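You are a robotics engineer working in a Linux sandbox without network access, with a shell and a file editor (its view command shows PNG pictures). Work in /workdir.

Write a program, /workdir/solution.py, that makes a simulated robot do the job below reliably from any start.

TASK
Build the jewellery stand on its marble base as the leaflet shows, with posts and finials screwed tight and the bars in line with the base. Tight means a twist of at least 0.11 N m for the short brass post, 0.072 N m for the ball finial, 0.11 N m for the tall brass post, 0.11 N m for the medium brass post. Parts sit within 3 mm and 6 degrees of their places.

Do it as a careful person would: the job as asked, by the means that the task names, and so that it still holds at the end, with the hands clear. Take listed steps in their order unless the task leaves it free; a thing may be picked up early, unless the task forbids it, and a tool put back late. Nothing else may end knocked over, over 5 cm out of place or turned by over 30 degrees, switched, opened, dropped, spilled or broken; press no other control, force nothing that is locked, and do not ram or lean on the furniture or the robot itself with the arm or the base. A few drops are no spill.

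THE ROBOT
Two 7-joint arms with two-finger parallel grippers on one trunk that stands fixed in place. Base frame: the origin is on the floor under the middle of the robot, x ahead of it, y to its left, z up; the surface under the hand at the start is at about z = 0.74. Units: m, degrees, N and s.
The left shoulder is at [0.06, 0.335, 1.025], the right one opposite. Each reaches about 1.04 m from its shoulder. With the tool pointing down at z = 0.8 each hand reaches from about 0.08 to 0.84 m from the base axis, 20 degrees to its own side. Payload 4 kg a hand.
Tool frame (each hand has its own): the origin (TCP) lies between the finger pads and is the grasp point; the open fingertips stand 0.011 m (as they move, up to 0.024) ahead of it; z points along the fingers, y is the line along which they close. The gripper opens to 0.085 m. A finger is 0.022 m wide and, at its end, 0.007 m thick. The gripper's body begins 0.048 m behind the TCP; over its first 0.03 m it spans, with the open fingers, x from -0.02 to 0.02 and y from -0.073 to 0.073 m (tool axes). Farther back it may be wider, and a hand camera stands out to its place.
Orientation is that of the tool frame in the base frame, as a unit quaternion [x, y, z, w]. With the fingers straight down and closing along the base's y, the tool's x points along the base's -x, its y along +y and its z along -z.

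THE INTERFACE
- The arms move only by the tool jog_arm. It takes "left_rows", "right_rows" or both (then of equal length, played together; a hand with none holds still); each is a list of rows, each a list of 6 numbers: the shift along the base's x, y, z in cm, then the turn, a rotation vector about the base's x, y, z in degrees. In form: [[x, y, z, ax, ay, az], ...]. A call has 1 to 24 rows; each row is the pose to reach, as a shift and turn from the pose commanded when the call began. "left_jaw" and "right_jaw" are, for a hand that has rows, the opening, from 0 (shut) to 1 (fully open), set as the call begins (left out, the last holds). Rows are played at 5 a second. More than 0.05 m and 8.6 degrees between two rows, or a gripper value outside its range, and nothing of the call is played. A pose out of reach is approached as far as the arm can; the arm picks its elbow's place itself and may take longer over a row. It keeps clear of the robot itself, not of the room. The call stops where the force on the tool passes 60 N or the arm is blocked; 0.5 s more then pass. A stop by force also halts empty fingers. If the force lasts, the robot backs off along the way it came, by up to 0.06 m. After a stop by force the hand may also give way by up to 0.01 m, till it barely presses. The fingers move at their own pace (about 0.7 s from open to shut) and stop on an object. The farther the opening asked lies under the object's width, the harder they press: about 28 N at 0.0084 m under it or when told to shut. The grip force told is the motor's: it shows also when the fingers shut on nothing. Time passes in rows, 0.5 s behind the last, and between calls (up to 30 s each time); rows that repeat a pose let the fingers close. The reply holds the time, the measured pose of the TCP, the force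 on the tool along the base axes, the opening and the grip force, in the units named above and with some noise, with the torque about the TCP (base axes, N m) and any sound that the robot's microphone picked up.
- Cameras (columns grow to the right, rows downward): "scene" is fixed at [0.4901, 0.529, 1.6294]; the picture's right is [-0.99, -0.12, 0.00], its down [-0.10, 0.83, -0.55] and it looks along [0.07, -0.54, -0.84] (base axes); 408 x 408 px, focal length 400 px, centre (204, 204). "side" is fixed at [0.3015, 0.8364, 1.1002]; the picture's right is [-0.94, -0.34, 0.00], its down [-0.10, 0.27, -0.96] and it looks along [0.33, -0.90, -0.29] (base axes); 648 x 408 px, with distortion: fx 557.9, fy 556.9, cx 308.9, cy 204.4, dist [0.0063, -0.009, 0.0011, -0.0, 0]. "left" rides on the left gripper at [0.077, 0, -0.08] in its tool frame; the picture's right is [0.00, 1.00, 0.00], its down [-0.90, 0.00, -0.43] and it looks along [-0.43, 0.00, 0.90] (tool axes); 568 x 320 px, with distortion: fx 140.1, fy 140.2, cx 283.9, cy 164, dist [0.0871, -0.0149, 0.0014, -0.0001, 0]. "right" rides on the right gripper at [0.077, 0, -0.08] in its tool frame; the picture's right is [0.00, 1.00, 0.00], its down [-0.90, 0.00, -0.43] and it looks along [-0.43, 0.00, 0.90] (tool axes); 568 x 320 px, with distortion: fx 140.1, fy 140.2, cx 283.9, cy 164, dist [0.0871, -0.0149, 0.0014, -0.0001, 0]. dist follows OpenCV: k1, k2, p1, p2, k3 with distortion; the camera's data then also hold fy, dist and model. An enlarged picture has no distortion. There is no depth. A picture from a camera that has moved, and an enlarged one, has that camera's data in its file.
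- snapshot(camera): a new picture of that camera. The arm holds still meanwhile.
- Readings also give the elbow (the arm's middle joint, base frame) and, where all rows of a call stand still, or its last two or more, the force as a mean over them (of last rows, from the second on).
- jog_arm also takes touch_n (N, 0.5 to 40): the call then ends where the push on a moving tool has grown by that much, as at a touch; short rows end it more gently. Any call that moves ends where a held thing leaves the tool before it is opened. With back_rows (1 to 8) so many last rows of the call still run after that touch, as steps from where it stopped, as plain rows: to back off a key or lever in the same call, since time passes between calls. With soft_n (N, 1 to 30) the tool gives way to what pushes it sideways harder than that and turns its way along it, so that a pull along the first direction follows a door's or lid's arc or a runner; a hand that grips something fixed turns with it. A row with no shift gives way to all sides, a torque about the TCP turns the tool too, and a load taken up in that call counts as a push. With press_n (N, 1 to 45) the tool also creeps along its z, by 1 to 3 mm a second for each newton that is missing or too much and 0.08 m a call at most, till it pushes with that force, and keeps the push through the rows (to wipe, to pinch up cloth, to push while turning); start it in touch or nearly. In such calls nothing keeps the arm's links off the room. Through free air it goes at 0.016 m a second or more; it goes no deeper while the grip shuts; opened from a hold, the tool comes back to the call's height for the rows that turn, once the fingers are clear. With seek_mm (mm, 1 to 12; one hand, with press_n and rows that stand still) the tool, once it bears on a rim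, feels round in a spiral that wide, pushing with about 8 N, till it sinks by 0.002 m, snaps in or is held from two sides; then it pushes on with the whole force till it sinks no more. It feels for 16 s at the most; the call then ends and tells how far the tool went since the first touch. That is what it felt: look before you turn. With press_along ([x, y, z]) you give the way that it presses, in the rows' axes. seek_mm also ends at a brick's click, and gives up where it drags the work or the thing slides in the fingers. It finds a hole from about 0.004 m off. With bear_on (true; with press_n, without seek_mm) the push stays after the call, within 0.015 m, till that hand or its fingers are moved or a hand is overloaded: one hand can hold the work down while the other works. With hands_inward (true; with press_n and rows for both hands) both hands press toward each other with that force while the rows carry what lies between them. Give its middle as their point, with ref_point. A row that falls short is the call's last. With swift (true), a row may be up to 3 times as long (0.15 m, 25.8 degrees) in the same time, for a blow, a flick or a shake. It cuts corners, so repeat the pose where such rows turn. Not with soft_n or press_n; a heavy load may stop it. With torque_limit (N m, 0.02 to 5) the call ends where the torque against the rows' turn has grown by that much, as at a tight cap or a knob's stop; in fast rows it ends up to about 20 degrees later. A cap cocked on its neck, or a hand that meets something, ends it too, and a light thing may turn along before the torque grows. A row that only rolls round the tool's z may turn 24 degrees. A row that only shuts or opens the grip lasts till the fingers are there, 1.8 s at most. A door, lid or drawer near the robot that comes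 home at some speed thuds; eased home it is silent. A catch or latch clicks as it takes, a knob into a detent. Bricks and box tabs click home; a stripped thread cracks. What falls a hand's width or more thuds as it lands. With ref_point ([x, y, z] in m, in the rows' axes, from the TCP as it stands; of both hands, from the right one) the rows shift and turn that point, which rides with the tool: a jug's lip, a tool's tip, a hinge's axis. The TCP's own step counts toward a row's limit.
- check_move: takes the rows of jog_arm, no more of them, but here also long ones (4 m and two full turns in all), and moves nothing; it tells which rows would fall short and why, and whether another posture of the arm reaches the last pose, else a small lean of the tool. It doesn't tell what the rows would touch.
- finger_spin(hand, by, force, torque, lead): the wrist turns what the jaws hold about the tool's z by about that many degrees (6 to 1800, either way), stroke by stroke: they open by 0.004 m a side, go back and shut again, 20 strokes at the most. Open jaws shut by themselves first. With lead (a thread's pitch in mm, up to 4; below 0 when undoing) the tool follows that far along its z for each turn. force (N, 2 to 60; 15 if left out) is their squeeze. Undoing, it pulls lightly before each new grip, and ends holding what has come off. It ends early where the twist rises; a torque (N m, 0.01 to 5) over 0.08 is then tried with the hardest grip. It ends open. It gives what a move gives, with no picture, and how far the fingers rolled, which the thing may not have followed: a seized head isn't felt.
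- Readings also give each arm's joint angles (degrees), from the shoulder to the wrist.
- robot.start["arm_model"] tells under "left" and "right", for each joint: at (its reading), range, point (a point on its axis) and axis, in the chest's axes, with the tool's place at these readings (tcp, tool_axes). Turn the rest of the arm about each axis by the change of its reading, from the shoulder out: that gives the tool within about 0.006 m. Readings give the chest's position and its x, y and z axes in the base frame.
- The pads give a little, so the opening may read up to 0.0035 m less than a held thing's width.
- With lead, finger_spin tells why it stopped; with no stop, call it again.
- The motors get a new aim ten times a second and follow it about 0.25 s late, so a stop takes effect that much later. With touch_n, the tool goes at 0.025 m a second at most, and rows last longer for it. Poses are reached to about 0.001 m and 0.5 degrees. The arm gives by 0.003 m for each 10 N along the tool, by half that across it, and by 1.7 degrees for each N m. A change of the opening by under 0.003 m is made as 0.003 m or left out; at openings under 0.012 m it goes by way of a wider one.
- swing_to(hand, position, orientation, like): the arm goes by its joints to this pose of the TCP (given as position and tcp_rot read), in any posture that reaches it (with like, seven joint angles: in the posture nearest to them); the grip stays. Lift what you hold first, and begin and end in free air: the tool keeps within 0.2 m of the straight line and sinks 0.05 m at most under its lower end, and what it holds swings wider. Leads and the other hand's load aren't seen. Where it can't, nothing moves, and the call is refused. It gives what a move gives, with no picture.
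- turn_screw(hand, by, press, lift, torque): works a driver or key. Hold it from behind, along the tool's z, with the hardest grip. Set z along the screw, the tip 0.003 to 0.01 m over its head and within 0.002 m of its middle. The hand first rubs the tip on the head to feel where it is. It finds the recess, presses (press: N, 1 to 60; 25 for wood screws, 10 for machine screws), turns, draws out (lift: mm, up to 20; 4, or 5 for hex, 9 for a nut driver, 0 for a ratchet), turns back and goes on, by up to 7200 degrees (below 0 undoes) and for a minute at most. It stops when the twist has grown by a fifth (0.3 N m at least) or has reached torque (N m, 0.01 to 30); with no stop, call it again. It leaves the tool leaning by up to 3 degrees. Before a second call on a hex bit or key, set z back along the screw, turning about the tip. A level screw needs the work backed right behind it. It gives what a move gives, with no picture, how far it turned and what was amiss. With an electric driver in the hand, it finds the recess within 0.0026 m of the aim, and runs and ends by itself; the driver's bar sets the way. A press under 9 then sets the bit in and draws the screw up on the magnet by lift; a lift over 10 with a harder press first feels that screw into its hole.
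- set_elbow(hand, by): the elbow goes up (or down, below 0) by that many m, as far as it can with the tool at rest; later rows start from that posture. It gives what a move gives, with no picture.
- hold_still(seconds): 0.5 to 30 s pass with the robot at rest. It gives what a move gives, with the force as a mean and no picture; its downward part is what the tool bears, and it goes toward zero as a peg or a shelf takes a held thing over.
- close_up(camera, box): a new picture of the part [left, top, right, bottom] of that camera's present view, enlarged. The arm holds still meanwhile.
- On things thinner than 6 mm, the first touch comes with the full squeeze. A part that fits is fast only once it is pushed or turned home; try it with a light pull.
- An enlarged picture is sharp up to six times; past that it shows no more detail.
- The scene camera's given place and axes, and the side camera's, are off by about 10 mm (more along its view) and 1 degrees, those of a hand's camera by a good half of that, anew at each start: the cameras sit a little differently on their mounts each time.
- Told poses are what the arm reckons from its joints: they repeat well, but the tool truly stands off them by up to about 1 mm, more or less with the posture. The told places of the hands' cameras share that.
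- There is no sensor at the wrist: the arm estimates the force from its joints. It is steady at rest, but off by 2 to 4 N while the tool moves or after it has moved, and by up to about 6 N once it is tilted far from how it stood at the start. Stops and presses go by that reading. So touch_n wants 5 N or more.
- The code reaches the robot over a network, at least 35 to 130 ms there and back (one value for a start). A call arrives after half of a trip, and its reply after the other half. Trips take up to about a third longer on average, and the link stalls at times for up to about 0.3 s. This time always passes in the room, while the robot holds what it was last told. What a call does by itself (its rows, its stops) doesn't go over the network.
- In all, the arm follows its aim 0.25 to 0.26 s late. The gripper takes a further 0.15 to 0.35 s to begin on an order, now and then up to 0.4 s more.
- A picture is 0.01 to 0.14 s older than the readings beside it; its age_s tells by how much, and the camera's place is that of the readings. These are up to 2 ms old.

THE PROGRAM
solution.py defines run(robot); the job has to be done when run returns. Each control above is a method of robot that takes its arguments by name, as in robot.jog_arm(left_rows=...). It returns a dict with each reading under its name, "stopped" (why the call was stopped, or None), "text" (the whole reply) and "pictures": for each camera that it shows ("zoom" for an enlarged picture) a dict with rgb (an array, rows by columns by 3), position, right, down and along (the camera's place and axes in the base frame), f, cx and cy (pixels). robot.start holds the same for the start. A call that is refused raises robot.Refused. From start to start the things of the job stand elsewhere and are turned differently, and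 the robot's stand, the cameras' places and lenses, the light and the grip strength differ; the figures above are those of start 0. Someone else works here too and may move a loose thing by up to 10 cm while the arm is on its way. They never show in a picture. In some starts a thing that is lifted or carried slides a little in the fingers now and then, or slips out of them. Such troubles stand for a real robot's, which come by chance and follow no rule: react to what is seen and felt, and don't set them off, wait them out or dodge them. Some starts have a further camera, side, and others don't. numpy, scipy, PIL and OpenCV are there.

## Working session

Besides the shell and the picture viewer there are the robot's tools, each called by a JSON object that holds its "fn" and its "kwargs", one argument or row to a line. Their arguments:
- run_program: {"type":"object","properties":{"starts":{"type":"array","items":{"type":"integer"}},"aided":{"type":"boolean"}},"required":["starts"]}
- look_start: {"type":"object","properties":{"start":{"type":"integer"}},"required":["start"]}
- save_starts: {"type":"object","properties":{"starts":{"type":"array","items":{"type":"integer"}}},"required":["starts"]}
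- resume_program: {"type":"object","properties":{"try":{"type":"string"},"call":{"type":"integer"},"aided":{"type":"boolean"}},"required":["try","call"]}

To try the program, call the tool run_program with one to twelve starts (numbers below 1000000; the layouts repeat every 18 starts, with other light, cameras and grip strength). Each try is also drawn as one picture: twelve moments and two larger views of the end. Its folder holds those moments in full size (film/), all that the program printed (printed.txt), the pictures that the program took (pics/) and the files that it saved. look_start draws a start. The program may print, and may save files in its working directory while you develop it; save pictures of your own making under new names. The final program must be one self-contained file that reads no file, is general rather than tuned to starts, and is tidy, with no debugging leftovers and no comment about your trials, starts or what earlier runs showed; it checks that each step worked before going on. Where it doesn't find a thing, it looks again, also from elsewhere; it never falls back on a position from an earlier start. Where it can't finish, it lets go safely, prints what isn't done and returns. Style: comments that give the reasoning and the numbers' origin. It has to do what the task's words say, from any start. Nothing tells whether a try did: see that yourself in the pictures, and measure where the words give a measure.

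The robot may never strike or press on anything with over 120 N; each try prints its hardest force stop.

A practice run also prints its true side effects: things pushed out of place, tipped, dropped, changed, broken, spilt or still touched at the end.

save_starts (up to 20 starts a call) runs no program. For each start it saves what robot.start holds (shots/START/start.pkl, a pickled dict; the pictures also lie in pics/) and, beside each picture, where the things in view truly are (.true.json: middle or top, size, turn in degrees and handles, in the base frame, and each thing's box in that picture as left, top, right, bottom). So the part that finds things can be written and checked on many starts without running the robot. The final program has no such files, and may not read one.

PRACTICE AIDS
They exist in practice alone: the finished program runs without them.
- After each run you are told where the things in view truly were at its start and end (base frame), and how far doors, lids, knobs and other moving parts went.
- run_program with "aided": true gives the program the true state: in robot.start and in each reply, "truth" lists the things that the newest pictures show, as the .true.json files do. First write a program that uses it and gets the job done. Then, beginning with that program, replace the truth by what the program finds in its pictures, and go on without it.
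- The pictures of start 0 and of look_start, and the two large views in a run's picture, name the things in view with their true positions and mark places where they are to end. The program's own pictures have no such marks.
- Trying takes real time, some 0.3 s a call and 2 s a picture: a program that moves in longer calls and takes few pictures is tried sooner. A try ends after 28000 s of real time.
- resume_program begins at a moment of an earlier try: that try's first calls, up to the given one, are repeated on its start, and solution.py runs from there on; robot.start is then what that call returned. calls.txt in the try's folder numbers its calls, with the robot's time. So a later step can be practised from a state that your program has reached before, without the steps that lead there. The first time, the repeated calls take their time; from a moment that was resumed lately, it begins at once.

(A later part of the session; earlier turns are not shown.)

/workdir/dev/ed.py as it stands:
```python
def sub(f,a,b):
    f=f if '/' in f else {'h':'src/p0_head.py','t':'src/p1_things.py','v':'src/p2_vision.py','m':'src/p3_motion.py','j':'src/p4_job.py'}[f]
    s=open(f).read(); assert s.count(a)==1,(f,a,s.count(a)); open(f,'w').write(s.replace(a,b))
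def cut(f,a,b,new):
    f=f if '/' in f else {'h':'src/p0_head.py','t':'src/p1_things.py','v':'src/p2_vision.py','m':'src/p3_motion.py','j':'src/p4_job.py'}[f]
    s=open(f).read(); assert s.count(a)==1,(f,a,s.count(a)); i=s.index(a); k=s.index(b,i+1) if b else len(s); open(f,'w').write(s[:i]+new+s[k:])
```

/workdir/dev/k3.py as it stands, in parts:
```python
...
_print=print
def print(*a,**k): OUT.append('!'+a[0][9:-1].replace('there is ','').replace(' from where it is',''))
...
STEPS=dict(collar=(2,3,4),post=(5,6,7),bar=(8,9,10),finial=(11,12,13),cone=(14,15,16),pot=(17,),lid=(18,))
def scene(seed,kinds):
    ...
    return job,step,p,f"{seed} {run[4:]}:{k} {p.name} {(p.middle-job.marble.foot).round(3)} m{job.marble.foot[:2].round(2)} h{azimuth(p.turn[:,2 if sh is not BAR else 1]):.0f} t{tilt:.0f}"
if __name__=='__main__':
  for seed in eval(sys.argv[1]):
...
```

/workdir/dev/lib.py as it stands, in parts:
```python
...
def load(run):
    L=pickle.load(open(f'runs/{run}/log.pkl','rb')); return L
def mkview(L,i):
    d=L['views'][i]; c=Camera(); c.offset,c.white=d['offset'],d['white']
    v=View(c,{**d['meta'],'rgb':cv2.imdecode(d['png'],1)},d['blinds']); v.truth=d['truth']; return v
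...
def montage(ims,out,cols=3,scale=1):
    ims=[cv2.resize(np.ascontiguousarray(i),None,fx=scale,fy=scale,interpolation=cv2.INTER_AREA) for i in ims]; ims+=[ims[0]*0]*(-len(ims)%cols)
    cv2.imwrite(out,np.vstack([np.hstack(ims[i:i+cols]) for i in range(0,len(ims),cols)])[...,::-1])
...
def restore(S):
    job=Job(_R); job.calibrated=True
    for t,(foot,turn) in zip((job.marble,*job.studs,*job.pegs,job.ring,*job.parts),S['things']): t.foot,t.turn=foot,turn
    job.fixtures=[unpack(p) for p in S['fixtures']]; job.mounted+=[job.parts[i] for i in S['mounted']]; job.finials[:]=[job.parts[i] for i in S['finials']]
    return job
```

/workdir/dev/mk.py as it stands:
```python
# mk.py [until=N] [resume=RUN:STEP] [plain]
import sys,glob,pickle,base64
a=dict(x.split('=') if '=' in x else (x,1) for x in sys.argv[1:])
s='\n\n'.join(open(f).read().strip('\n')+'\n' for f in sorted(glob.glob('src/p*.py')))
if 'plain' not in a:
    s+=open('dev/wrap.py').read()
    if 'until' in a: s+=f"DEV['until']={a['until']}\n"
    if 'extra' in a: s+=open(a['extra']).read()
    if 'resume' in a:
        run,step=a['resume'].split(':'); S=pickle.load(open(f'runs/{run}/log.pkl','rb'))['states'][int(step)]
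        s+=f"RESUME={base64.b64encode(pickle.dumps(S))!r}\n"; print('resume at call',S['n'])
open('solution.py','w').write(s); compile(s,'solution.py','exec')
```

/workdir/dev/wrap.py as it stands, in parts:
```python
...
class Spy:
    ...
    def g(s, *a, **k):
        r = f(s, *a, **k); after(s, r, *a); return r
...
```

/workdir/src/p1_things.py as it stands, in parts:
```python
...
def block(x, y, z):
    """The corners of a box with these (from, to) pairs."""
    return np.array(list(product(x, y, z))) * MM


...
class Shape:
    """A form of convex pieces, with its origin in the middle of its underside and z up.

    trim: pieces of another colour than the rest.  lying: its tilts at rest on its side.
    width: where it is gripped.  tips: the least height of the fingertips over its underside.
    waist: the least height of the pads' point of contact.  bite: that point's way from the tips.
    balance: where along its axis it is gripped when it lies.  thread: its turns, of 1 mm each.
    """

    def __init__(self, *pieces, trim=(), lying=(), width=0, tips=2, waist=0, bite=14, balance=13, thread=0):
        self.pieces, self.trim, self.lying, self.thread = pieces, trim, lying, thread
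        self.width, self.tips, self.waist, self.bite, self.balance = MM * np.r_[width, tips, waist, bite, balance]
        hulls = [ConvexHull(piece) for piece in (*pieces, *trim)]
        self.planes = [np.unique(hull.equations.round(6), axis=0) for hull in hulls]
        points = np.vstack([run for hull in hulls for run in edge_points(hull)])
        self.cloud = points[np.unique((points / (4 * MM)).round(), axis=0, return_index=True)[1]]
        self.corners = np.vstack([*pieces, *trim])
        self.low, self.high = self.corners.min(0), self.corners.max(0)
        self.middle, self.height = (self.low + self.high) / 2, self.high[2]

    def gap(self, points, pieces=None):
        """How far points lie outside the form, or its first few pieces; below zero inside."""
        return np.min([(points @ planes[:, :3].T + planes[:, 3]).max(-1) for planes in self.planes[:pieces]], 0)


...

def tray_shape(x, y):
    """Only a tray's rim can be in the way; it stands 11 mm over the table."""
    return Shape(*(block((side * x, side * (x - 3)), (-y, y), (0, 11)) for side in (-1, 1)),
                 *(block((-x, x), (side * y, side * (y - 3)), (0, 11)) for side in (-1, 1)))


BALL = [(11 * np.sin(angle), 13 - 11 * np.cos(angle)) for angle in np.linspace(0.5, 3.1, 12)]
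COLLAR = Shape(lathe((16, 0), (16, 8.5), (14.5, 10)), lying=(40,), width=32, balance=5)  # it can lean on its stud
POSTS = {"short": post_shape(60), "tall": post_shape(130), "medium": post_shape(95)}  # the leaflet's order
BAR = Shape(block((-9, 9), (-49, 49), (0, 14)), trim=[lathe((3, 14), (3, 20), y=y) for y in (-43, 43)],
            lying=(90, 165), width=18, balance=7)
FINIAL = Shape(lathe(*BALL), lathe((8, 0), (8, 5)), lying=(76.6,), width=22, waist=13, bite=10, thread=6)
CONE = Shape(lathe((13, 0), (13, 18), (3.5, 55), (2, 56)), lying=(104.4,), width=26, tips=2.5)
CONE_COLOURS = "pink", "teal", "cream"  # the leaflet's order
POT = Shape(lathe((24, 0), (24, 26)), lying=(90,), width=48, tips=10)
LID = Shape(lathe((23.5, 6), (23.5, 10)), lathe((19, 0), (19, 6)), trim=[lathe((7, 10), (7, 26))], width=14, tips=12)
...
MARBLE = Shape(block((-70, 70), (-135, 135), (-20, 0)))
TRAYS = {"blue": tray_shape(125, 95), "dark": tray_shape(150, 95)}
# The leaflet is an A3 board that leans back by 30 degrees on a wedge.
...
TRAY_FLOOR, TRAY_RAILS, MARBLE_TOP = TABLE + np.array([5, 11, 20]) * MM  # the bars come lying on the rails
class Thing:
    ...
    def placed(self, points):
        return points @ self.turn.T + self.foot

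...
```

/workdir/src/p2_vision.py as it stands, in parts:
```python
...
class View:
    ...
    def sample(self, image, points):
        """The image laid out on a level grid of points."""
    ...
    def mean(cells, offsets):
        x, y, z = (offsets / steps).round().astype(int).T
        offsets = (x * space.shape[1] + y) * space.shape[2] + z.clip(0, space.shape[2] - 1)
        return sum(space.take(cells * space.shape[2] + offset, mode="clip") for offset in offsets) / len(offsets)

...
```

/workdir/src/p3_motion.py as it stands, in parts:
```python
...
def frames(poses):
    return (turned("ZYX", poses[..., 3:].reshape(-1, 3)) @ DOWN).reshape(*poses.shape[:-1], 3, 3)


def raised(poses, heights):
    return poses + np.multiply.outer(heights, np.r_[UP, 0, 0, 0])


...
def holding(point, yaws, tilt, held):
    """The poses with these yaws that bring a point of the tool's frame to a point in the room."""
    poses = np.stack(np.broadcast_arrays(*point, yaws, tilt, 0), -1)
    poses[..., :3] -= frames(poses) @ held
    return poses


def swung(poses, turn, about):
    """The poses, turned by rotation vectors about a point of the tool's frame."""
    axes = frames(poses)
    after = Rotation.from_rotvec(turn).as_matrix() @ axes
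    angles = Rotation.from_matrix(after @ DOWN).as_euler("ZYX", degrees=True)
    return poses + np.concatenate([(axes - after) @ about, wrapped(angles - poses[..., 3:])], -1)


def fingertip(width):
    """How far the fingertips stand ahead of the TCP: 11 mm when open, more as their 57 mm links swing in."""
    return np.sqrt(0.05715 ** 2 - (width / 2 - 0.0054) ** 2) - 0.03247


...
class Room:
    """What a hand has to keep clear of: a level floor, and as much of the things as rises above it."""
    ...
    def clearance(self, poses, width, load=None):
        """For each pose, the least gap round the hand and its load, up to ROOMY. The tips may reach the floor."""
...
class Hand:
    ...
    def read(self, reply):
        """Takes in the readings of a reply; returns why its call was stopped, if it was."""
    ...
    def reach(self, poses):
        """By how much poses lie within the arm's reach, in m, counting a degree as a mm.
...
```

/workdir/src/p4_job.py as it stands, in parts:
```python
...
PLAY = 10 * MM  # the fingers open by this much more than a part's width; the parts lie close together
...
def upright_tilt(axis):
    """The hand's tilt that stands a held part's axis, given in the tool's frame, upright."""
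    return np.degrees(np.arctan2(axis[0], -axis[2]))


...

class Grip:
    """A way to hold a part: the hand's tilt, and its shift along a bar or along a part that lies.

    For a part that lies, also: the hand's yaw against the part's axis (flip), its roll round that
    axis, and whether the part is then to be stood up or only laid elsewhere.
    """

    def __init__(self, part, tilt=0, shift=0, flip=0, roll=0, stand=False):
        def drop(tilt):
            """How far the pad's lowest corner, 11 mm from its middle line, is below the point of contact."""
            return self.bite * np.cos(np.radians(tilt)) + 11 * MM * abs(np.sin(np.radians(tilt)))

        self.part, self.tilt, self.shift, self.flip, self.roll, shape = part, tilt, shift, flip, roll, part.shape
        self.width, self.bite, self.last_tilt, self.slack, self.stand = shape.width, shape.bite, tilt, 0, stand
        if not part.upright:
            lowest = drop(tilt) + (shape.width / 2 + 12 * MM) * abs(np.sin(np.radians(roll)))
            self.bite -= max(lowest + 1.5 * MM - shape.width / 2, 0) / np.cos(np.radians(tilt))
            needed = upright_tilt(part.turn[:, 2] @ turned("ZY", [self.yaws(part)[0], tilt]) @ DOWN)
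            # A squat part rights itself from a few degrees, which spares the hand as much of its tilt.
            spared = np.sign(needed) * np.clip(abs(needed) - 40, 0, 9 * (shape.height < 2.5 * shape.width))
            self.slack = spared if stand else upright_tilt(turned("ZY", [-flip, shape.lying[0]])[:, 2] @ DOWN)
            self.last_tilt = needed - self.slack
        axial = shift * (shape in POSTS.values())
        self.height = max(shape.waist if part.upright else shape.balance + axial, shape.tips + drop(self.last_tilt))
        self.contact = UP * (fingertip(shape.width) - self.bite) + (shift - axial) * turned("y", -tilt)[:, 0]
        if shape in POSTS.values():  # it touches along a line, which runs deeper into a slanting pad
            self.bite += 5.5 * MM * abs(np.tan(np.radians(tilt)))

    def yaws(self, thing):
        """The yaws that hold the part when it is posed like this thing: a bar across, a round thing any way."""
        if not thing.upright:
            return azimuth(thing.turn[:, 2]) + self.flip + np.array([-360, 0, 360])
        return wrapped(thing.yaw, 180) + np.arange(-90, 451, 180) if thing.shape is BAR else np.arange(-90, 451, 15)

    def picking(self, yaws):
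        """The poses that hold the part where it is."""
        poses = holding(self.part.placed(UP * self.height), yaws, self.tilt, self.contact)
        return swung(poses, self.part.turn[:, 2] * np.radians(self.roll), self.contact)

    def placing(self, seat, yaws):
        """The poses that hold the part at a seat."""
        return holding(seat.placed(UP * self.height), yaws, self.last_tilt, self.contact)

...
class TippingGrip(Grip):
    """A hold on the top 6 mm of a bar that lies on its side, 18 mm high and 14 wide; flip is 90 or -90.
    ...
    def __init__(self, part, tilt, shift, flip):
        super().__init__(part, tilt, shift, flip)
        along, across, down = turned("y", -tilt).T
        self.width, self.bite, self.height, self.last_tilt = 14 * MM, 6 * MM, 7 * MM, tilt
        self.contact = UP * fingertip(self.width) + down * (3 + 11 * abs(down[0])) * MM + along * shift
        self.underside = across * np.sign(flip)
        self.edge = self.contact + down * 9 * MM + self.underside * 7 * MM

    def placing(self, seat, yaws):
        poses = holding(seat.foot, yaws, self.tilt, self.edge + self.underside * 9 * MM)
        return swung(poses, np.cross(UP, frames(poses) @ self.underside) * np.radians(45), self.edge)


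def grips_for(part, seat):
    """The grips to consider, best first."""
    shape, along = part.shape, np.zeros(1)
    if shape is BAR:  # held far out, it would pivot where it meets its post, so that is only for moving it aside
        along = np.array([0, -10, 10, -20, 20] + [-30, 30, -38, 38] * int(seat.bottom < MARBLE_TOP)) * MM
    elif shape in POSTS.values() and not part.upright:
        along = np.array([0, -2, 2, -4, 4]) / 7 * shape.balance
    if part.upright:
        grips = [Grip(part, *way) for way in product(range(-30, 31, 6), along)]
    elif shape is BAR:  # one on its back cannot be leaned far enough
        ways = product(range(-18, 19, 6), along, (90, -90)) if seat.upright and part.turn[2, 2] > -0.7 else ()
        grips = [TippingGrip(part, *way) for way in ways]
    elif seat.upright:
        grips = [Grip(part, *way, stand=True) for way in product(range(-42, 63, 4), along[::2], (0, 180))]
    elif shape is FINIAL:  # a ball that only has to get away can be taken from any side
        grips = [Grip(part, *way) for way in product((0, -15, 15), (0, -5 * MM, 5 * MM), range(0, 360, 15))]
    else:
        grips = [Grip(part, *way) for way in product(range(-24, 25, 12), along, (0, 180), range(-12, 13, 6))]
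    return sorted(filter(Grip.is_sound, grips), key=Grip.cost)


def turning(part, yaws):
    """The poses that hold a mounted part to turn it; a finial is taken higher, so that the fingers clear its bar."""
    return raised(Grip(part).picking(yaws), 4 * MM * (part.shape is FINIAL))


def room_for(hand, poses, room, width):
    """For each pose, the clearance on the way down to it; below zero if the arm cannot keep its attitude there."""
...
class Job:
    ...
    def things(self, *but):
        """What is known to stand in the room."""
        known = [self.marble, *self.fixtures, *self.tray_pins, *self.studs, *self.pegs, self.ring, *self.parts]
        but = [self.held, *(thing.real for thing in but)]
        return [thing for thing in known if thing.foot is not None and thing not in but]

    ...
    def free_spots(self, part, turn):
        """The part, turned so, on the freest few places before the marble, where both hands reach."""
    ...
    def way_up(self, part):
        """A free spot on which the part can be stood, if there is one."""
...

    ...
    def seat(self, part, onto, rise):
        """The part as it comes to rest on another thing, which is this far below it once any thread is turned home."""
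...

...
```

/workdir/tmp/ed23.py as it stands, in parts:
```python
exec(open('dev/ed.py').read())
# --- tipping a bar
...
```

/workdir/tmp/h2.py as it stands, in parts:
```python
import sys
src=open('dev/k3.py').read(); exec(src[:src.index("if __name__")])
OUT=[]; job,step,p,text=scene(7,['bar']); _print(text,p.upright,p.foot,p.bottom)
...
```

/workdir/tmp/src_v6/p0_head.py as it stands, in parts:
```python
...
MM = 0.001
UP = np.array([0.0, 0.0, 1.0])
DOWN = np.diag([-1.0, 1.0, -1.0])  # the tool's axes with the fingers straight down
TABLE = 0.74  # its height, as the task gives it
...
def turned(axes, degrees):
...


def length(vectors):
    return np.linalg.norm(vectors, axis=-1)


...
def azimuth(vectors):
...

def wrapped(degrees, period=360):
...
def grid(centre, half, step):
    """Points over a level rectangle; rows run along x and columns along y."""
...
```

```bash
cd /workdir && grep -h FAIL tmp/o1 tmp/o2 | awk '{print $2}' | sort -n | tr '\n' ',' > tmp/failseeds.txt; cat > tmp/h3.py <<'EOF'
import sys
src=open('dev/k3.py').read(); exec(src[:src.index("if __name__")])
def best(job,p,width,tilts,leans,axial=False):
    room=Room(job.things(p),min(p.bottom,MARBLE_TOP)); sh=p.shape; out=(-1,)
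    yaws=np.arange(-90,451,15.) if sh is FINIAL or p.upright and sh is not BAR else (wrapped(p.yaw,180)+np.arange(-90,451,180) if sh is BAR else azimuth(p.turn[:,2])+np.arange(-360,541,180))
    ax=p.turn[:,1] if sh is BAR else p.turn[:,2]
    sh_=[0,-20,20,-38,38,-46,46] if sh is BAR else [0,-6,6] if sh is FINIAL else [0,-5,8,16] if sh is CONE else [0,-7,7] if sh is POT else np.array([0,-.5,.5,-.9,.9])*sh.balance*1000
    w=(14*MM if sh is BAR and not p.upright else sh.width)
    for h,t,l,s in product(job.hands,tilts,leans,sh_):
        bite=(-3 if sh is BAR and not p.upright else 3)*MM
        if sh is BAR: bite-=11*MM*abs(np.sin(np.radians(t)))*.6
        c=p.placed(UP*sh.balance)+(ax*s*MM if sh is not FINIAL else 0)
        contact=UP*(fingertip(w)-bite)+(np.array([s*MM,0,0]) if sh is FINIAL else 0)
        poses=holding(c,yaws,t,contact); poses=swung(poses,np.cross(frames(poses)[...,1],UP)*np.radians(l),contact)
        ok=h.reach(poses)>4*MM
        if not ok.any(): continue
        poses=poses[ok]; g=room.clearance(poses,w+width)
        for i in np.flatnonzero(g>max(out[0],0)):
            q=poses[i]; way=np.array([q-np.r_[frames(q)[:,2]*d,0,0,0] if axial else raised(q,d) for d in (.02,.045)])
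            gg=min(g[i],room.clearance(way,w+width).min())
            if gg>out[0]: out=(gg,t,l,s)
    return f"{out[0]*1000:.0f}{out[1:] if out[0]>0.002 else ''}".replace(' ','')
for seed in eval('['+open('tmp/failseeds.txt').read()+']')[int(sys.argv[1])::2]:
    OUT=[]; job,step,p,text=scene(seed,STEPS)
    T=(0,-12,12,-24,24); W=T+(-36,36,-48,48)
    _print(text[:4],p.name[:10],text.split(' ')[-1],'base',best(job,p,PLAY,T,(0,)),'play',best(job,p,4*MM,T,(0,)),'tilt',best(job,p,PLAY,W,(0,)),'lean',best(job,p,PLAY,T,(0,-12,12,-24,24)),'all',best(job,p,5*MM,W,(0,-12,12,-24,24)),'axial',best(job,p,5*MM,W,(0,-12,12,-24,24),True),flush=True)
EOF
(timeout 570 python tmp/h3.py 0 > tmp/o3 & timeout 570 python tmp/h3.py 1 > tmp/o4; wait); sort -k2,2 tmp/o3 tmp/o4
```

```text
102  bar t0 base -1000 play -1000 tilt 7(48,0,-46) lean 2(24,-12,-46) all 7(48,0,-46) axial 7(48,0,-46)
119  bar t90 base 1 play 1 tilt 1 lean 9(-12,-24,0) all 12(-12,-24,0) axial 12(-12,-24,0)
131  bar t149 base 15(0,0,0) play 15(0,0,0) tilt 15(0,0,0) lean 15(0,0,0) all 15(0,0,0) axial 15(0,0,0)
133  bar t90 base 6(-24,0,46) play 6(-24,0,46) tilt 10(48,0,46) lean 12(0,-24,-46) all 14(-36,-12,46) axial 14(-36,-12,46)
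135  bar t149 base 13(-12,0,-38) play 15(-12,0,-38) tilt 13(-12,0,-38) lean 15(0,-12,-46) all 15(0,-12,-38) axial 15(0,-12,-38)
158  bar t90 base 6(12,0,-46) play 6(12,0,-46) tilt 6(12,0,-46) lean 9(-24,12,-46) all 9(-24,12,-46) axial 9(-24,12,-46)
174  bar t149 base 4(0,0,-38) play 4(0,0,-38) tilt 4(0,0,-38) lean 13(0,-24,-20) all 15(0,-24,-20) axial 15(0,-24,-20)
241  bar t90 base 9(24,0,-46) play 10(24,0,-46) tilt 14(48,0,-46) lean 13(-12,-24,46) all 15(48,0,-46) axial 15(48,0,-46)
261  bar t149 base 15(0,0,0) play 15(0,0,0) tilt 15(0,0,0) lean 15(0,-24,0) all 15(0,-24,0) axial 15(0,-24,0)
159  cream cone t104 base -1000 play -1000 tilt -1000 lean -1000 all 1 axial 1
252  cream cone t104 base -1000 play -1000 tilt -1000 lean -1000 all -1000 axial -1000
104  finial t77 base -1000 play -1000 tilt -1000 lean 5(-12,-24,-6) all 5(-12,-24,-6) axial 6(-12,-24,-6)
110  finial t77 base 15(-24,0,0) play 15(-24,0,0) tilt 15(-36,0,6) lean 15(-24,0,0) all 15(-36,0,6) axial 15(-36,0,6)
115  finial t77 base 5(-12,0,-6) play 5(-12,0,-6) tilt 5(-12,0,-6) lean 11(-12,12,-6) all 10(-12,12,-6) axial 10(-12,12,-6)
129  finial t77 base 4(24,0,6) play 4(-24,0,-6) tilt 4(48,0,0) lean 4(24,0,6) all 5(48,12,-6) axial 8(-36,0,0)
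165  finial t158 base 15(0,0,0) play 15(0,0,0) tilt 15(0,0,0) lean 15(0,0,0) all 15(0,0,0) axial 15(0,0,0)
177  finial t158 base 7(24,0,6) play 8(-24,0,-6) tilt 7(24,0,6) lean 7(24,0,6) all 8(-24,0,-6) axial 8(-24,-12,-6)
178  finial t151 base 6(24,0,6) play 6(24,0,6) tilt 6(48,0,-6) lean 10(0,24,0) all 8(0,-24,-6) axial 8(0,-24,-6)
181  finial t77 base 2(24,0,6) play 2(24,0,6) tilt 8(48,0,0) lean 2(24,0,6) all 7(48,0,0) axial 10(-24,0,-6)
193  finial t88 base -1000 play -1000 tilt -1000 lean -1000 all 1 axial 1
206  finial t136 base 14(-24,0,-6) play 15(-24,0,-6) tilt 14(-24,0,-6) lean 14(-24,0,-6) all 15(-24,0,-6) axial 15(-36,0,6)
228  finial t155 base 15(0,0,-6) play 15(0,0,-6) tilt 15(0,0,-6) lean 15(0,0,-6) all 15(0,0,-6) axial 15(0,0,-6)
229  finial t127 base 15(0,0,0) play 15(0,0,0) tilt 15(0,0,0) lean 15(0,0,0) all 15(0,0,0) axial 15(0,0,0)
210  medium pos t90 base -1000 play -1000 tilt -1000 lean 12(-12,12,np.float64(-42.75)) all 12(12,-12,np.float64(-42.75)) axial 12(12,-12,np.float64(-42.75))
217  pink cone t104 base -1000 play -1000 tilt -1000 lean 2 all 3(-36,-24,0) axial 6(-24,-24,0)
257  pink cone t104 base -1000 play -1000 tilt -1000 lean 0 all 0 axial 0
262  pink cone t104 base -1000 play -1000 tilt -1000 lean 3(-12,24,8) all 3(-12,24,8) axial 3(-12,24,8)
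265  pink cone t104 base -1000 play -1000 tilt -1000 lean -1000 all 1 axial 1
208  pot t90 base 12(12,0,-7) play 13(12,0,-7) tilt 12(12,0,-7) lean 12(12,0,-7) all 15(-36,-12,-7) axial 15(-36,-12,-7)
226  pot t90 base 7(-24,0,0) play 7(-12,0,-7) tilt 7(-24,0,0) lean 7(-24,0,0) all 7(36,24,-7) axial 7(36,24,-7)
134  teal cone t104 base -1000 play -1000 tilt 0 lean -1000 all 0 axial 12(48,0,-5)
182  teal cone t104 base -1000 play -1000 tilt -1000 lean -1000 all -1000 axial -1000
220  teal cone t104 base -1000 play -1000 tilt -1000 lean -1000 all -1000 axial -1000
```

```bash
cd /workdir && cat > tmp/h2.py <<'EOF'
import sys
src=open('dev/k3.py').read(); exec(src[:src.index("if __name__")])
for seed in (229,228,110,226,208):
    OUT=[]; job,step,p,text=scene(seed,STEPS); _print(text,p.upright,p.foot,p.bottom)
    for heading in (90,-90,0):
        spot=job.free_spots(p,turned("ZY",[heading,p.shape.lying[0]]))[0]
        G=grips_for(p,spot); room=Room(job.things(p),min(p.bottom,MARBLE_TOP)); room2=Room(job.things(p),TABLE); w=p.shape.width+PLAY
        R=[(max(room_for(h,g.picking(g.yaws(p)),room,w))*1000,max(room_for(h,g.placing(spot,g.yaws(spot)),room2,w))*1000,g.tilt,g.flip,g.last_tilt,g.bite*1000) for g in G for h in job.hands]
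        R=np.array(R).reshape(-1,6); _print(heading,len(G),'pickable',(R[:,0]>2).sum(),'placeable',(R[:,1]>2).sum(),'both',(R[:,:2].min(1)>2).sum(),'way_up',bool(job.way_up(spot)),R[np.argsort(-R[:,0])[:2]].round(1).tolist())
EOF
python tmp/h2.py
```

```text
229 start97:11 finial [-0.04   0.484 -0.008] m[0.57 0.01] h-139 t127 False [0.54  0.501 0.759] 0.74
90 150 pickable 81 placeable 18 both 0 way_up True [[15.0, -13.9, 0.0, 0.0, -50.3, 9.5], [15.0, -1000.0, 15.0, 225.0, 80.3, 6.9]]
-90 150 pickable 81 placeable 16 both 0 way_up True [[15.0, -13.9, 0.0, 0.0, -50.3, 9.5], [15.0, -1000.0, 15.0, 225.0, 80.3, 6.9]]
0 150 pickable 81 placeable 0 both 0 way_up True [[15.0, -1000.0, 0.0, 0.0, -50.3, 9.5], [15.0, -1000.0, 15.0, 225.0, 80.3, 6.9]]
228 start91:13 finial [ 0.019  0.25  -0.003] m[0.57 0.01] h-141 t155 False [0.596 0.263 0.768] 0.745
90 72 pickable 44 placeable 0 both 0 way_up True [[15.0, -1000.0, 0.0, 30.0, -83.2, 9.5], [15.0, -1000.0, 0.0, 210.0, 83.2, 9.5]]
-90 72 pickable 44 placeable 0 both 0 way_up True [[15.0, -1000.0, 0.0, 30.0, -83.2, 9.5], [15.0, -1000.0, 0.0, 210.0, 83.2, 9.5]]
0 72 pickable 44 placeable 0 both 0 way_up True [[15.0, -1000.0, 0.0, 30.0, -83.2, 9.5], [15.0, -1000.0, 0.0, 210.0, 83.2, 9.5]]
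110 start98:12 finial [0.003 0.048 0.011] m[0.57 0.01] h-77 t77 False [0.574 0.07  0.768] 0.76
90 216 pickable 0 placeable 274 both 0 way_up True [[1.9, 15.0, -15.0, 75.0, -15.0, 6.9], [1.9, 15.0, -15.0, 75.0, -15.0, 6.9]]
-90 216 pickable 0 placeable 274 both 0 way_up True [[1.9, 15.0, -15.0, 75.0, -15.0, 6.9], [1.9, -1000.0, -15.0, 75.0, -15.0, 6.9]]
0 216 pickable 0 placeable 274 both 0 way_up True [[1.9, -1000.0, -15.0, 75.0, -15.0, 6.9], [1.9, 15.0, -15.0, 75.0, -15.0, 6.9]]
226 start92:17 pot [-0.089 -0.163  0.004] m[0.57 0.01] h-15 t90 False [ 0.472 -0.15   0.764] 0.74
90 50 pickable 0 placeable 55 both 0 way_up True [[0.0, 15.0, 0.0, 0.0, -0.0, 14.0], [0.0, 15.0, -12.0, 0.0, -12.0, 14.0]]
-90 50 pickable 0 placeable 55 both 0 way_up True [[0.0, 15.0, 0.0, 0.0, -0.0, 14.0], [0.0, 15.0, -12.0, 0.0, -12.0, 14.0]]
0 50 pickable 0 placeable 55 both 0 way_up True [[0.0, 15.0, 0.0, 0.0, -0.0, 14.0], [0.0, 15.0, -12.0, 0.0, -12.0, 14.0]]
208 start98:17 pot [ 0.234 -0.311  0.004] m[0.57 0.01] h133 t90 False [ 0.816 -0.31   0.764] 0.74
90 50 pickable 0 placeable 55 both 0 way_up True [[1.1, -1000.0, 24.0, 0.0, 24.0, 14.0], [1.1, 15.0, -24.0, 180.0, -24.0, 14.0]]
-90 50 pickable 0 placeable 55 both 0 way_up True [[1.1, -1000.0, 24.0, 0.0, 24.0, 14.0], [1.1, -1000.0, -24.0, 180.0, -24.0, 14.0]]
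0 50 pickable 0 placeable 55 both 0 way_up True [[1.1, -1000.0, 24.0, 0.0, 24.0, 14.0], [1.1, 15.0, -24.0, 180.0, -24.0, 14.0]]
```

```bash
cd /workdir && cat > tmp/h4.py <<'EOF'
exec(open('dev/lib.py').read())
import collections
R=collections.defaultdict(list)
for run in sorted(glob.glob('runs/02[568]_*')):
    try: L=load(run[5:])
    except Exception: continue
    seen=set()
    for i,v in L['views'].items():
        for t in v['truth']:
            k=next((w for w in ('finial','cone','lid','pot','collar','post') if w in t['name']),None)
            key=(k,tuple(np.round(np.array(t['centre'][:2])/.01)))
            if k and t['tilt']>12 and t['centre'][2]<.79 and key not in seen and t['foot_top_z'][0]<.765: seen.add(key); R[k].append((int(t['tilt']),round(t['foot_top_z'][0],3)))
for k,v in R.items(): print(k,sorted(a for a,b in v))
EOF
python tmp/h4.py; cat dev/fail.py; python dev/story.py runs/028_* | cut -c1-700
```

```text
post [69, 89, 89, 90, 90, 90, 90, 90, 90, 90, 90, 90, 90, 90, 90, 90, 90, 90, 90, 90, 90, 90, 90, 90, 90, 90, 90, 90, 95, 95, 100, 101, 110]
cone [71, 92, 97, 104, 104, 104, 104, 104, 104, 104, 104, 104, 104, 104, 104, 104, 104, 104, 104, 104, 104]
finial [71, 71, 71, 71, 75, 75, 89, 89, 89, 119, 119]
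collar [20, 22, 22, 34, 38, 47, 180, 180, 180, 180, 180]
pot [38]
# fail.py RUN:regex ... : overview crop of the due part at the survey before the n-th matching trouble
exec(open('dev/lib.py').read())
import re
ims=[]
for a in sys.argv[1:]:
    run,pat,*k=a.split(':'); lines=open(f'runs/{run}/log.txt').read().split('\n'); L=load(run)
    i=[i for i,l in enumerate(lines) if 'PRINT' in l and re.search(pat,l)][int(k[0]) if k else 0]
    s=max(j for j in range(i) if 'SURVEY' in lines[j]); n=int(re.match(r'\[\s*(\d+)',lines[s])[1]); z=sum(c[0]=='close_up' for c in L['calls'][:n])
    print(a,lines[s+1][13:260]); word=pat.split()[-1]
    m=re.search(word+r'(?: LYING)? \[([^\]]*)\]',lines[s+1]); p=np.array(m[1].split(),float)
    V=[mkview(L,j) for j in range(z-11,z+1)]; V=[v for v in V if (np.abs(v.pixels(p)-[284,160])<[240,130]).all() and not v.hidden()[tuple(v.pixels(p)[::-1].astype(int))]]
    V.sort(key=lambda v:length((v.place-p)[:2]))
    for v in V[:2]:
        c=v.pixels(p); ims.append(cv2.resize(cv2.getRectSubPix(v.rgb,(140,140),tuple(map(float,c))),None,fx=2,fy=2,interpolation=cv2.INTER_CUBIC))
    ims+=[ims[0]*0]*(len(ims)%2)
montage(ims,'tmp/a.png',4)
start1 collar@0.74: F slip F IN | short post@0.81: F IN | medium post@0.79: ~ F(34>-56) slip F lay F(-30>60) up F IN | bar@0.87: F IN | bar@0.94: SHORT F up F | pink cone@0.78: F up SHORT FAILED | bar@0.74: F IN | finial@0.87: ~ WHERE WHERE WHERE FAILED | finial@0.92: ~ MEET MEET MEET FAILED | pot@0.91: F IN
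start10 collar@0.79: ~ F(-10>23) up F IN | collar@0.77: F IN | short post@0.78: F IN | tall post@0.79: F IN | bar@0.87: NOHAND NOHAND NOHAND FAILED | bar@0.78: F IN | bar@0.92: F IN | finial@0.74: F IN | cream cone@0.78: ~ WHERE F lay F(-38>57) up F IN | pot@0.83: F IN
start11 collar@0.78: F IN | short post@0.79: SHORT up F IN | medium post@0.87: F IN | bar@0.78: F IN | bar@0.93: WHERE F Trouble: the bar does not go onto the medium up F Trouble: the bar does not go onto the medium FAILED up | finial@0.94: Trouble: not to be seen: finial. Trouble: not to be seen: finial. Trouble: not to be seen: finial. FAILED | teal cone@0.78: F IN | lid@0.74: F IN
start12 collar@0.79: F IN | collar@0.74: F IN | short post@0.81: F IN | tall post@0.78: ~ F(0>5) lay F(30>-60) up F IN | bar@0.81: F IN | bar@0.78: F IN | bar@0.81: F IN | finial@0.90: ~ WHERE F IN | finial@0.74: F IN | pink cone@0.79: ~ F(-34>61) up WAY F IN | lid@0.78: F IN
start15 collar@0.74: F IN | collar@0.78: F IN | short post@0.78: F IN | medium post@0.79: ~ F(0>-21) lay F(-22>68) WAY lay F(-22>68) WAY lay F(26>-64) up F IN | bar@0.87: MEET WHERE NOHAND FAILED | bar@0.76: F IN | bar@0.75: F IN | finial@0.90: ~ F(26>-40) up F IN | cream cone@0.79: F IN | lid@0.74: F IN
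start16 collar@0.79: F IN | short post@0.78: F IN | medium post@0.79: ~ F lay F(-26>64) up F IN | bar@0.89: WHERE F Trouble: the bar does not go onto the short  up F Trouble: the bar does not go onto the short  FAILED up | bar@0.94: SHORT SHORT SHORT FAILED | bar@0.81: SHORT F Trouble: the bar does not go onto the medium up F Trouble: the bar does not go onto the medium FAILED up | pink cone@0.79: ~ F(22>-42) up F IN | lid@0.74: F IN
start17 collar@0.79: F IN | collar@0.79: F IN | short post@0.81: F IN | tall post@0.79: ~ F lay F(-26>64) up F IN | bar@0.78: F IN | bar@0.94: NOHAND NOHAND NOHAND FAILED | bar@0.90: Trouble: not to be seen: bar. Trouble: not to be seen: bar. Trouble: not to be seen: bar. FAILED | finial@0.87: F IN | teal cone@0.81: ~ F lay F(-42>53) up F IN | pot@0.78: F IN
start2 collar@0.79: F slip F IN | collar@0.79: F IN | short post@0.78: F IN | tall post@0.87: ~ F lay F(-34>56) up F IN | bar@0.87: F IN | finial@0.87: ~ F(30>-40) up F IN | cream cone@0.74: F IN | pot@0.74: F IN
start3 collar@0.74: F IN | short post@0.79: F IN | bar@0.75: F IN | bar@0.94: NOHAND NOHAND NOHAND FAILED | bar@0.78: WHERE SHORT F Trouble: the bar does not go onto the medium FAILED up | finial@0.81: F IN | pink cone@0.74: F IN | pot@0.78: WHERE ~ WHERE WHERE FAILED
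start4 collar@0.78: F IN | collar@0.79: F IN | short post@0.81: F IN | tall post@0.78: F IN | bar@0.78: F IN | bar@0.94: NOHAND NOHAND NOHAND FAILED | bar@0.90: F IN | finial@0.77: ~ F(38>-35) up F IN | finial@0.89: IN | teal cone@0.81: F IN
start6 collar@0.78: F IN | collar@0.78: F IN | short post@0.74: F IN | medium post@0.77: IN | bar@0.87: F | bar@0.80: F | bar@0.78: F up F up F up F up F up F up F | finial@0.94: ~ MEET MEET F(14>65) up WAY FAILED | pink cone@0.81: F IN | pot@0.74: F IN
start9 collar@0.74: F IN | collar@0.78: F IN | short post@0.77: F IN | medium post@0.79: ~ F up F lay F(-26>64) up F IN | bar@0.87: NOHAND NOHAND NOHAND FAILED | bar@0.78: F IN | bar@0.78: SHORT F IN | finial@0.90: ~ slip F lay F(-26>42) up F IN | teal cone@0.83: Trouble: not to be seen: teal cone. Trouble: not to be seen: teal cone. Trouble: not to be seen: teal cone. FAILED | pot@0.77: F IN
```

```bash
cd /workdir && cat > tmp/h5.py <<'EOF'
exec(open('dev/lib.py').read())
ims=[]
for run in ('029_start92','029_start104','027_start84'):
    L=load(run); job=restore(L['states'][2]); B=job.bars; mid=np.mean([b.foot for b in B],0); R=B[1].turn
    tray=[t for t in job.fixtures if t.colour=='dark'][0]
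    print(run,[((b.foot-mid)@R*1000).round(1) for b in B],[round(b.yaw,1) for b in B],((mid-tray.foot)@tray.turn*1000).round(),round(tray.yaw))
    n=L['states'][11]['n']; z=sum(c[0]=='close_up' for c in L['calls'][:n]); pts=grid((0,0,0),(.1,.1),.0005)@R.T+mid*[1,1,0]+UP*TRAY_RAILS
    best=max((i for i in L['views'] if i>z and length(np.array(L['views'][i]['meta']['position'])[:2]-mid[:2])<.12 and L['views'][i]['meta']['f']<300),key=lambda i:-length(np.array(L['views'][i]['meta']['position'])[:2]-mid[:2]),default=None)
    if best:
        v=mkview(L,best); im=(v.sample(v.rgb,pts)*2.).clip(0,255).astype(np.uint8); im[::40,::4]=255; im[::4,::40]=255; ims.append(im)
montage(ims,'tmp/a.png',3)
EOF
python tmp/h5.py; tail -25 runs/028_start1/log.txt | head -0; grep -A14 "DROP pink cone" runs/028_start1/log.txt | cut -c1-220
```

```text
029_start92 [array([-47.1,   0.2,   0. ]), array([ 0.1, -0.1,  0. ]), array([47. , -0.1,  0. ])] [np.float64(0.0), np.float64(0.1), np.float64(0.1)] [-64.   1.  11.] 1
029_start104 [array([-47.1,   0.4,   0. ]), array([ 0.1, -0.2,  0. ]), array([46.9, -0.3,  0. ])] [np.float64(-0.0), np.float64(0.2), np.float64(0.0)] [-65.   1.  11.] 1
027_start84 [array([-47. ,   0.1,   0. ]), array([ 0.2, -0. ,  0. ]), array([46.9, -0.1,  0. ])] [np.float64(-0.0), np.float64(0.1), np.float64(0.0)] [-65.   1.  11.] 1
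[ 735 1116.0] DROP pink cone from [ 0.657 -0.321  0.775] rows 1
[ 737 1119.0] PRINT Trouble: the pink cone slipped out of the fingers.
[ 765 1147.5]   e_marble brass z253 [0.94 0.93 0.94 0.96 0.97 0.95 0.91 0.9  0.79 0.85 0.93 0.91] [ 54 194 221 282 183  42  55 261 237 301 258  43] moved [-0.3 -0.   0. ] err [-45.4  -0.   -6. ]
[ 765 1147.5] SURVEY [0.5726 0.0105] -0.0 [('tray', [0.6, 0.278], -4), ('tray', [0.62, -0.27], 1), ('leaflet', [0.774, 0.049], 4)]
[ 765 1147.5]    bar [ 0.63  -0.261  0.755] err [-2.7 -0.3  1. ] tilt 90 yaw 100.0; finial [0.596 0.218 0.757] err [ -3.9 -60.   -0. ]
[ 769 1174.3]   at bar z255 [0.85 0.78] [169 187] moved [ -5.8  -3.4 -12.6] err [ -8.5  -3.7 -11.6] tilt 90 yaw 100.0
[ 773 1180.6]   at bar z257 [0.8  0.83] [200 150] moved [-0.5  3.6  0.3] err [ -9.   -0.1 -11.2] tilt 90 yaw 100.0
[ 779 1191.2]   at pink cone z259 [0.98 0.98] [200 200] moved [-0.1  0.2 -0.4] err [-0.2  0.4 -0.4]
[ 783 1197.6]   at_load pink cone z260 [0.78] [91] moved [ 0.8 -0.7 -1.3] err [ 0.6 -0.3 -1.3]
[ 784 1198.9] FETCHED pink cone right tilt -6 > -6 shift 0 roll 0 bite 14.0 yaw 315 w 0.0256
[ 789 1207.2]     stopped in row 1 (right hand): TOUCH ([0.4122, 0.092, 0.7677], [0.4, 0.4, 0.0])
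[ 791 1210.3] SET DOWN pink cone [0.413 0.091 0.74 ] upright
[ 796 1218.7]   at bar z262 [0.49 0.75] [195 178] moved [2.1 1.6 1.8] err [-6.9  1.4 -9.8] tilt 90 yaw 100.0
[ 801 1224.5]   at cream cone z264 [0.98 0.95] [200 200] moved [ 0.4  0.2 -0.7] err [ 0.1  0.7 -0.7]
[ 802 1228.2]     stopped in row 2 (right hand): TOUCH ([0.6604, -0.2684, 0.7834], [0.4, -0.3, 1.1])
```

View /workdir/tmp/a.png

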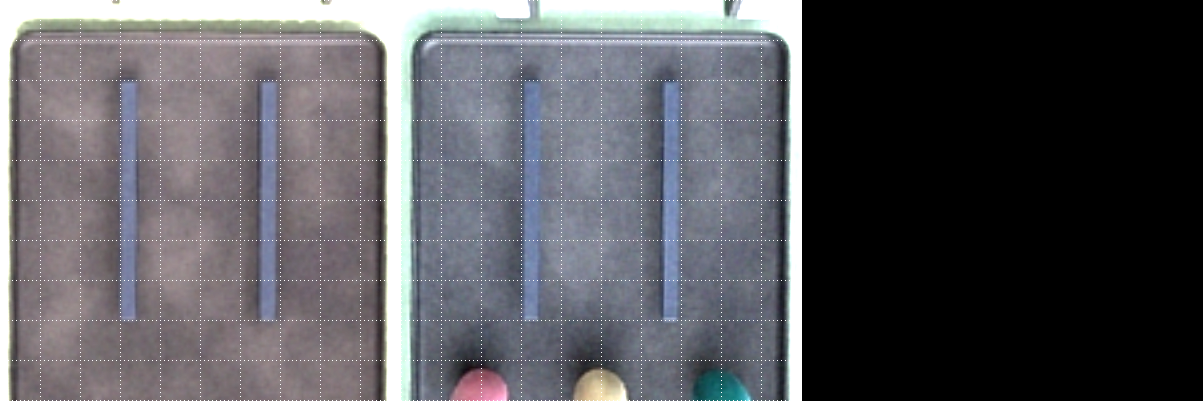

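```bash
cd /workdir && cat > tmp/ed24.py <<'EOF'
exec(open('dev/ed.py').read())
cut('t','def tray_shape','BALL = ','''def tray_shape(x, y, *rails):
    """Only a tray's rim and rails can be in the way; they stand 11 mm over the table."""
    return Shape(*(block((side * x, side * (x - 3)), (-y, y), (0, 11)) for side in (-1, 1)),
                 *(block((-x, x), (side * y, side * (y - 3)), (0, 11)) for side in (-1, 1)),
                 *(block((-125, -5), (rail - 3, rail + 3), (0, 11)) for rail in rails))


''')
sub('t','tray_shape(150, 95)}','tray_shape(150, 95, -35, 35)}')
sub('t','lying=(90,), width=48, tips=10)','lying=(90, 40), width=48, tips=10)')
sub('t','lying=(40,), width=32, balance=5)  # it can lean on its stud','lying=(40,), width=32, balance=5)')
sub('t','''    trim: pieces of another colour than the rest.  lying: its tilts at rest on its side.
''','''    trim: pieces of another colour than the rest.  lying: its tilts at rest on its side, or leaning on something.
''')
cut('j','class Grip:','    def yaws(self, thing)','''class Grip:
    """A way to hold a part: the hand's tilt, its shift along a bar or along a part that lies, and how deep it bites.

    For a part that lies, also: the hand's yaw against the part's axis (flip), its roll round that
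    axis, and whether the part is then to be stood up or only laid elsewhere.
    """

    def __init__(self, part, tilt=0, shift=0, shallow=False, flip=0, roll=0, stand=False):
        def drop(tilt):
            """How far the pad's lowest corner, 11 mm from its middle line, is below the point of contact."""
            return self.bite * np.cos(np.radians(tilt)) + 11 * MM * abs(np.sin(np.radians(tilt)))

        self.part, self.tilt, self.shift, self.flip, self.roll, shape = part, tilt, shift, flip, roll, part.shape
        self.width, self.last_tilt, self.slack, self.stand = shape.width, tilt, 0, stand
        self.bite = 4 * MM if shallow else shape.bite
        if not part.upright:
            lowest = drop(tilt) + (shape.width / 2 + 12 * MM) * abs(np.sin(np.radians(roll)))
            self.bite -= max(lowest + 1.5 * MM - shape.width / 2, 0) / np.cos(np.radians(tilt))
            needed = upright_tilt(part.turn[:, 2] @ turned("ZY", [self.yaws(part)[0], tilt]) @ DOWN)
            # A squat part rights itself from a few degrees, which spares the hand as much of its tilt.
            spared = np.sign(needed) * np.clip(abs(needed) - 40, 0, 9 * (shape.height < 2.5 * shape.width))
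            self.slack = spared if stand else upright_tilt(turned("ZY", [-flip, shape.lying[0]])[:, 2] @ DOWN)
            self.last_tilt = needed - self.slack
        axial = shift * (shape in POSTS.values())
        tips = shape.tips + 6.5 * MM * (shallow and part.upright)  # that clears the rails in a tray
        self.height = max(shape.waist if part.upright else shape.balance + axial, tips + drop(self.last_tilt))
        self.contact = UP * (fingertip(shape.width) - self.bite) + (shift - axial) * turned("y", -tilt)[:, 0]
        if shape in POSTS.values():  # it touches along a line, which runs deeper into a slanting pad
            self.bite += 5.5 * MM * abs(np.tan(np.radians(tilt)))

''')
sub('j','super().__init__(part, tilt, shift, flip)','super().__init__(part, tilt, shift, flip=flip)')
cut('j','def grips_for','def turning','''def grips_for(part, seat):
    """The grips to consider, best first; the odder ones only serve to get a part out of a cramped place."""
    shape, along, depths = part.shape, np.zeros(1), (False, True)
    if shape is BAR:  # held far out, it would pivot where it meets its post
        along = np.array([0, -10, 10, -20, 20] + [-32, 32, -45, 45] * int(seat.bottom < MARBLE_TOP)) * MM
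    elif shape in POSTS.values() and not part.upright:
        along = np.array([0, -2, 2, -4, 4]) / 7 * shape.balance
    elif not part.upright and not seat.upright:
        along = np.array([0, -5, 5]) * MM
    if part.upright:
        most = 30 if seat.bottom > TABLE + MM else 48
        grips = [Grip(part, *way) for way in product(range(-most, most + 1, 6), along, depths[:1 + (shape is BAR)])]
    elif shape is BAR:  # one on its back cannot be leaned far enough
        ways = product(range(-32, 33, 8), along, (90, -90)) if seat.upright and part.turn[2, 2] > -0.7 else ()
        grips = [TippingGrip(part, *way) for way in ways]
    elif seat.upright:
        grips = [Grip(part, *way, stand=True) for way in product(range(-42, 63, 4), along[::2], [False], (0, 180))]
    elif shape is FINIAL:  # a ball can be taken from any side
        grips = [Grip(part, *way) for way in product(range(-30, 31, 15), along, depths, range(0, 360, 20))]
    else:
        grips = [Grip(part, *way) for way in product(range(-36, 37, 12), along, depths, (0, 180), range(-16, 17, 8))]
    return sorted(filter(Grip.is_sound, grips), key=Grip.cost)


''')
EOF
python tmp/ed24.py && python dev/mk.py && awk 'length>120' src/*.py; S=$(cat tmp/failseeds.txt); (timeout 570 python dev/k3.py "[$S][::2]" > tmp/o3 & timeout 570 python dev/k3.py "[$S][1::2]" > tmp/o4; wait); cat tmp/o3 tmp/o4 | sed 's/!no hand can take the/!NH/g' | cut -c1-150
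```

```text
ok   102 start76:9 bar [ 0.041 -0.064  0.01 ] m[ 0.62 -0.04] h-44 t0 bar:r-42s-45 up bar:r0 cpu 8
ok   110 start98:12 finial [0.003 0.048 0.011] m[0.57 0.01] h-77 t77 fin:l-30>-30 lay fin:r-26>42 up fin:r0 cpu 14
FAIL 119 start98:9 bar [ 0.014 -0.035  0.009] m[0.57 0.01] h-84 t90 !NH bar !NH bar cpu 9
FAIL 131 start91:9 bar [-0.103 -0.545 -0.01 ] m[0.57 0.01] h3 t149 !NH bar !NH bar cpu 1
FAIL 134 start99:15 teal cone [-0.001 -0.11   0.01 ] m[0.62 0.06] h90 t104 !NH teal cone !NH teal cone cpu 68
ok   158 start99:9 bar [-0.015  0.04   0.01 ] m[0.62 0.06] h86 t0 bar:l-6s10 cpu 5
ok   165 start89:11 finial [-0.009  0.232 -0.003] m[0.57 0.06] h179 t158 fin:r-30s-5>53 lay fin:r-10>58 up fin:l-6 cpu 4
FAIL 177 start89:13 finial [-0.026  0.148 -0.008] m[0.57 0.06] h-14 t158 !NH finial !NH finial cpu 31
ok   181 start94:13 finial [ 0.013  0.151 -0.009] m[ 0.62 -0.04] h131 t77 fin:l30s5>30 lay fin:l30>-40 up fin:l12 cpu 9
FAIL 193 start103:12 finial [ 0.044 -0.033  0.011] m[0.62 0.01] h31 t88 !NH finial !NH finial cpu 113
ok   208 start98:17 pot [ 0.234 -0.311  0.005] m[0.57 0.01] h133 t40 pot:r10>-30 up pot:r0 cpu 5
FAIL 217 start96:14 pink cone [0.008 0.088 0.01 ] m[ 0.57 -0.09] h62 t104 !NH pink cone !NH pink cone cpu 77
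ok   226 start92:17 pot [-0.088 -0.165  0.005] m[0.57 0.01] h-15 t40 pot:r-2>-40 up pot:r0 cpu 7
ok   229 start97:11 finial [-0.04   0.484 -0.008] m[0.57 0.01] h-139 t127 fin:l30s5>-32 lay fin:r-26>42 up fin:l0 cpu 5
FAIL 252 start104:16 cream cone [ 0.046 -0.043  0.01 ] m[0.57 0.01] h95 t104 !NH cream cone !NH cream cone cpu 84
ok   261 start84:10 bar [ 0.042 -0.273 -0.005] m[0.62 0.06] h38 t0 bar:r0s10 cpu 2
FAIL 265 start83:14 pink cone [ 0.023 -0.161 -0.01 ] m[0.57 0.11] h173 t104 tea:r0 up !NH pink cone !NH pink cone cpu 74
FAIL 104 start96:13 finial [ 0.081  0.036 -0.009] m[ 0.57 -0.09] h-101 t77 !NH finial !NH finial cpu 115
FAIL 115 start92:12 finial [ 0.085  0.071 -0.009] m[0.57 0.01] h-32 t77 !NH finial !NH finial cpu 108
ok   129 start87:11 finial [ 0.024  0.154 -0.009] m[ 0.62 -0.09] h-51 t77 fin:l30s5>30 lay fin:l-26>42 up fin:l0 cpu 8
FAIL 133 start99:10 bar [ 0.069 -0.072  0.009] m[0.62 0.06] h177 t90 !NH bar !NH bar cpu 6
FAIL 135 start104:10 bar [ 0.089 -0.395 -0.01 ] m[0.57 0.01] h168 t149 pin:r12 up pot:r0 up !NH bar !NH bar cpu 3
FAIL 159 start95:16 cream cone [ 0.025 -0.16  -0.01 ] m[0.57 0.01] h180 t104 !NH cream cone !NH cream cone cpu 45
FAIL 174 start98:8 bar [ 0.024 -0.038  0.01 ] m[0.57 0.01] h100 t149 !NH bar !NH bar cpu 3
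FAIL 178 start94:11 finial [-0.066  0.198 -0.003] m[ 0.62 -0.04] h-33 t151 !NH finial !NH finial cpu 36
FAIL 182 start76:15 teal cone [ 0.078 -0.162 -0.01 ] m[ 0.62 -0.04] h26 t104 !NH teal cone !NH teal cone cpu 30
FAIL 206 start96:11 finial [0.005 0.07  0.012] m[ 0.57 -0.09] h45 t136 !NH finial !NH finial cpu 65
FAIL 210 start93:6 medium post [ 0.231  0.413 -0.012] m[0.62 0.06] h-62 t90 !NH medium post !NH medium post cpu 17
FAIL 220 start97:15 teal cone [ 0.014 -0.05   0.01 ] m[0.57 0.01] h-75 t104 !NH teal cone !NH teal cone cpu 92
ok   228 start91:13 finial [ 0.019  0.25  -0.003] m[0.57 0.01] h-141 t155 fin:r-30s-5>50 lay fin:r-22>46 up fin:l0 cpu 7
FAIL 241 start79:9 bar [ 0.013 -0.075  0.009] m[0.57 0.01] h81 t90 !NH bar !NH bar cpu 5
```

```bash
cd /workdir && cat > tmp/h6.py <<'EOF'
import sys
src=open('dev/k3.py').read(); exec(src[:src.index("if __name__")])
def best(job,p,hs,tilts,leans,play=PLAY):
    room=Room(job.things(p),min(p.bottom,MARBLE_TOP)); sh=p.shape; out=(-1,)
    yaws=azimuth(p.turn[:,2])+np.arange(-360,541,180)
    for h,t,l,s in product(job.hands,tilts,leans,hs):
        r=np.interp(s,[0,18,55],[13,13,3.5])*MM; w=2*r; c=p.placed(UP*s*MM)
        low=3*MM*np.cos(np.radians(t))+11*MM*abs(np.sin(np.radians(t)))*.5+(r+12*MM)*abs(np.sin(np.radians(l)))
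        if low>c[2]-p.bottom-1*MM: continue
        contact=UP*(fingertip(w)-3*MM)
        poses=holding(c,yaws,t,contact); poses=swung(poses,np.cross(frames(poses)[...,1],UP)*np.radians(l),contact)
        g=room_for(h,poses,room,w+play).max()
        if g>out[0]: out=(g,t,l,s)
    return f"{out[0]*1000:.0f}{out[1:] if out[0]>0.002 else ''}".replace(' ','')
for seed in (134,217,252,265,159,182,220,257,262):
    OUT=[]; job,step,p,text=scene(seed,STEPS)
    W=(0,-12,12,-24,24,-36,36)
    _print(text[:4],best(job,p,(8,13,18),W,(0,-8,8,-16,16)),'taper',best(job,p,(28,36,44,50),W,(0,)),'lean',best(job,p,(28,36,44,50),W,(0,-8,8,-16,16)),flush=True)
EOF
python tmp/h6.py
```

```text
134  0 taper 0 lean 0
217  0 taper 0 lean 0
252  0 taper 0 lean 0
265  0 taper 0 lean 0
159  0 taper 0 lean 1
182  0 taper 0 lean 0
220  0 taper 0 lean 0
257  -1 taper -2 lean -2
262  0 taper 0 lean 0
```

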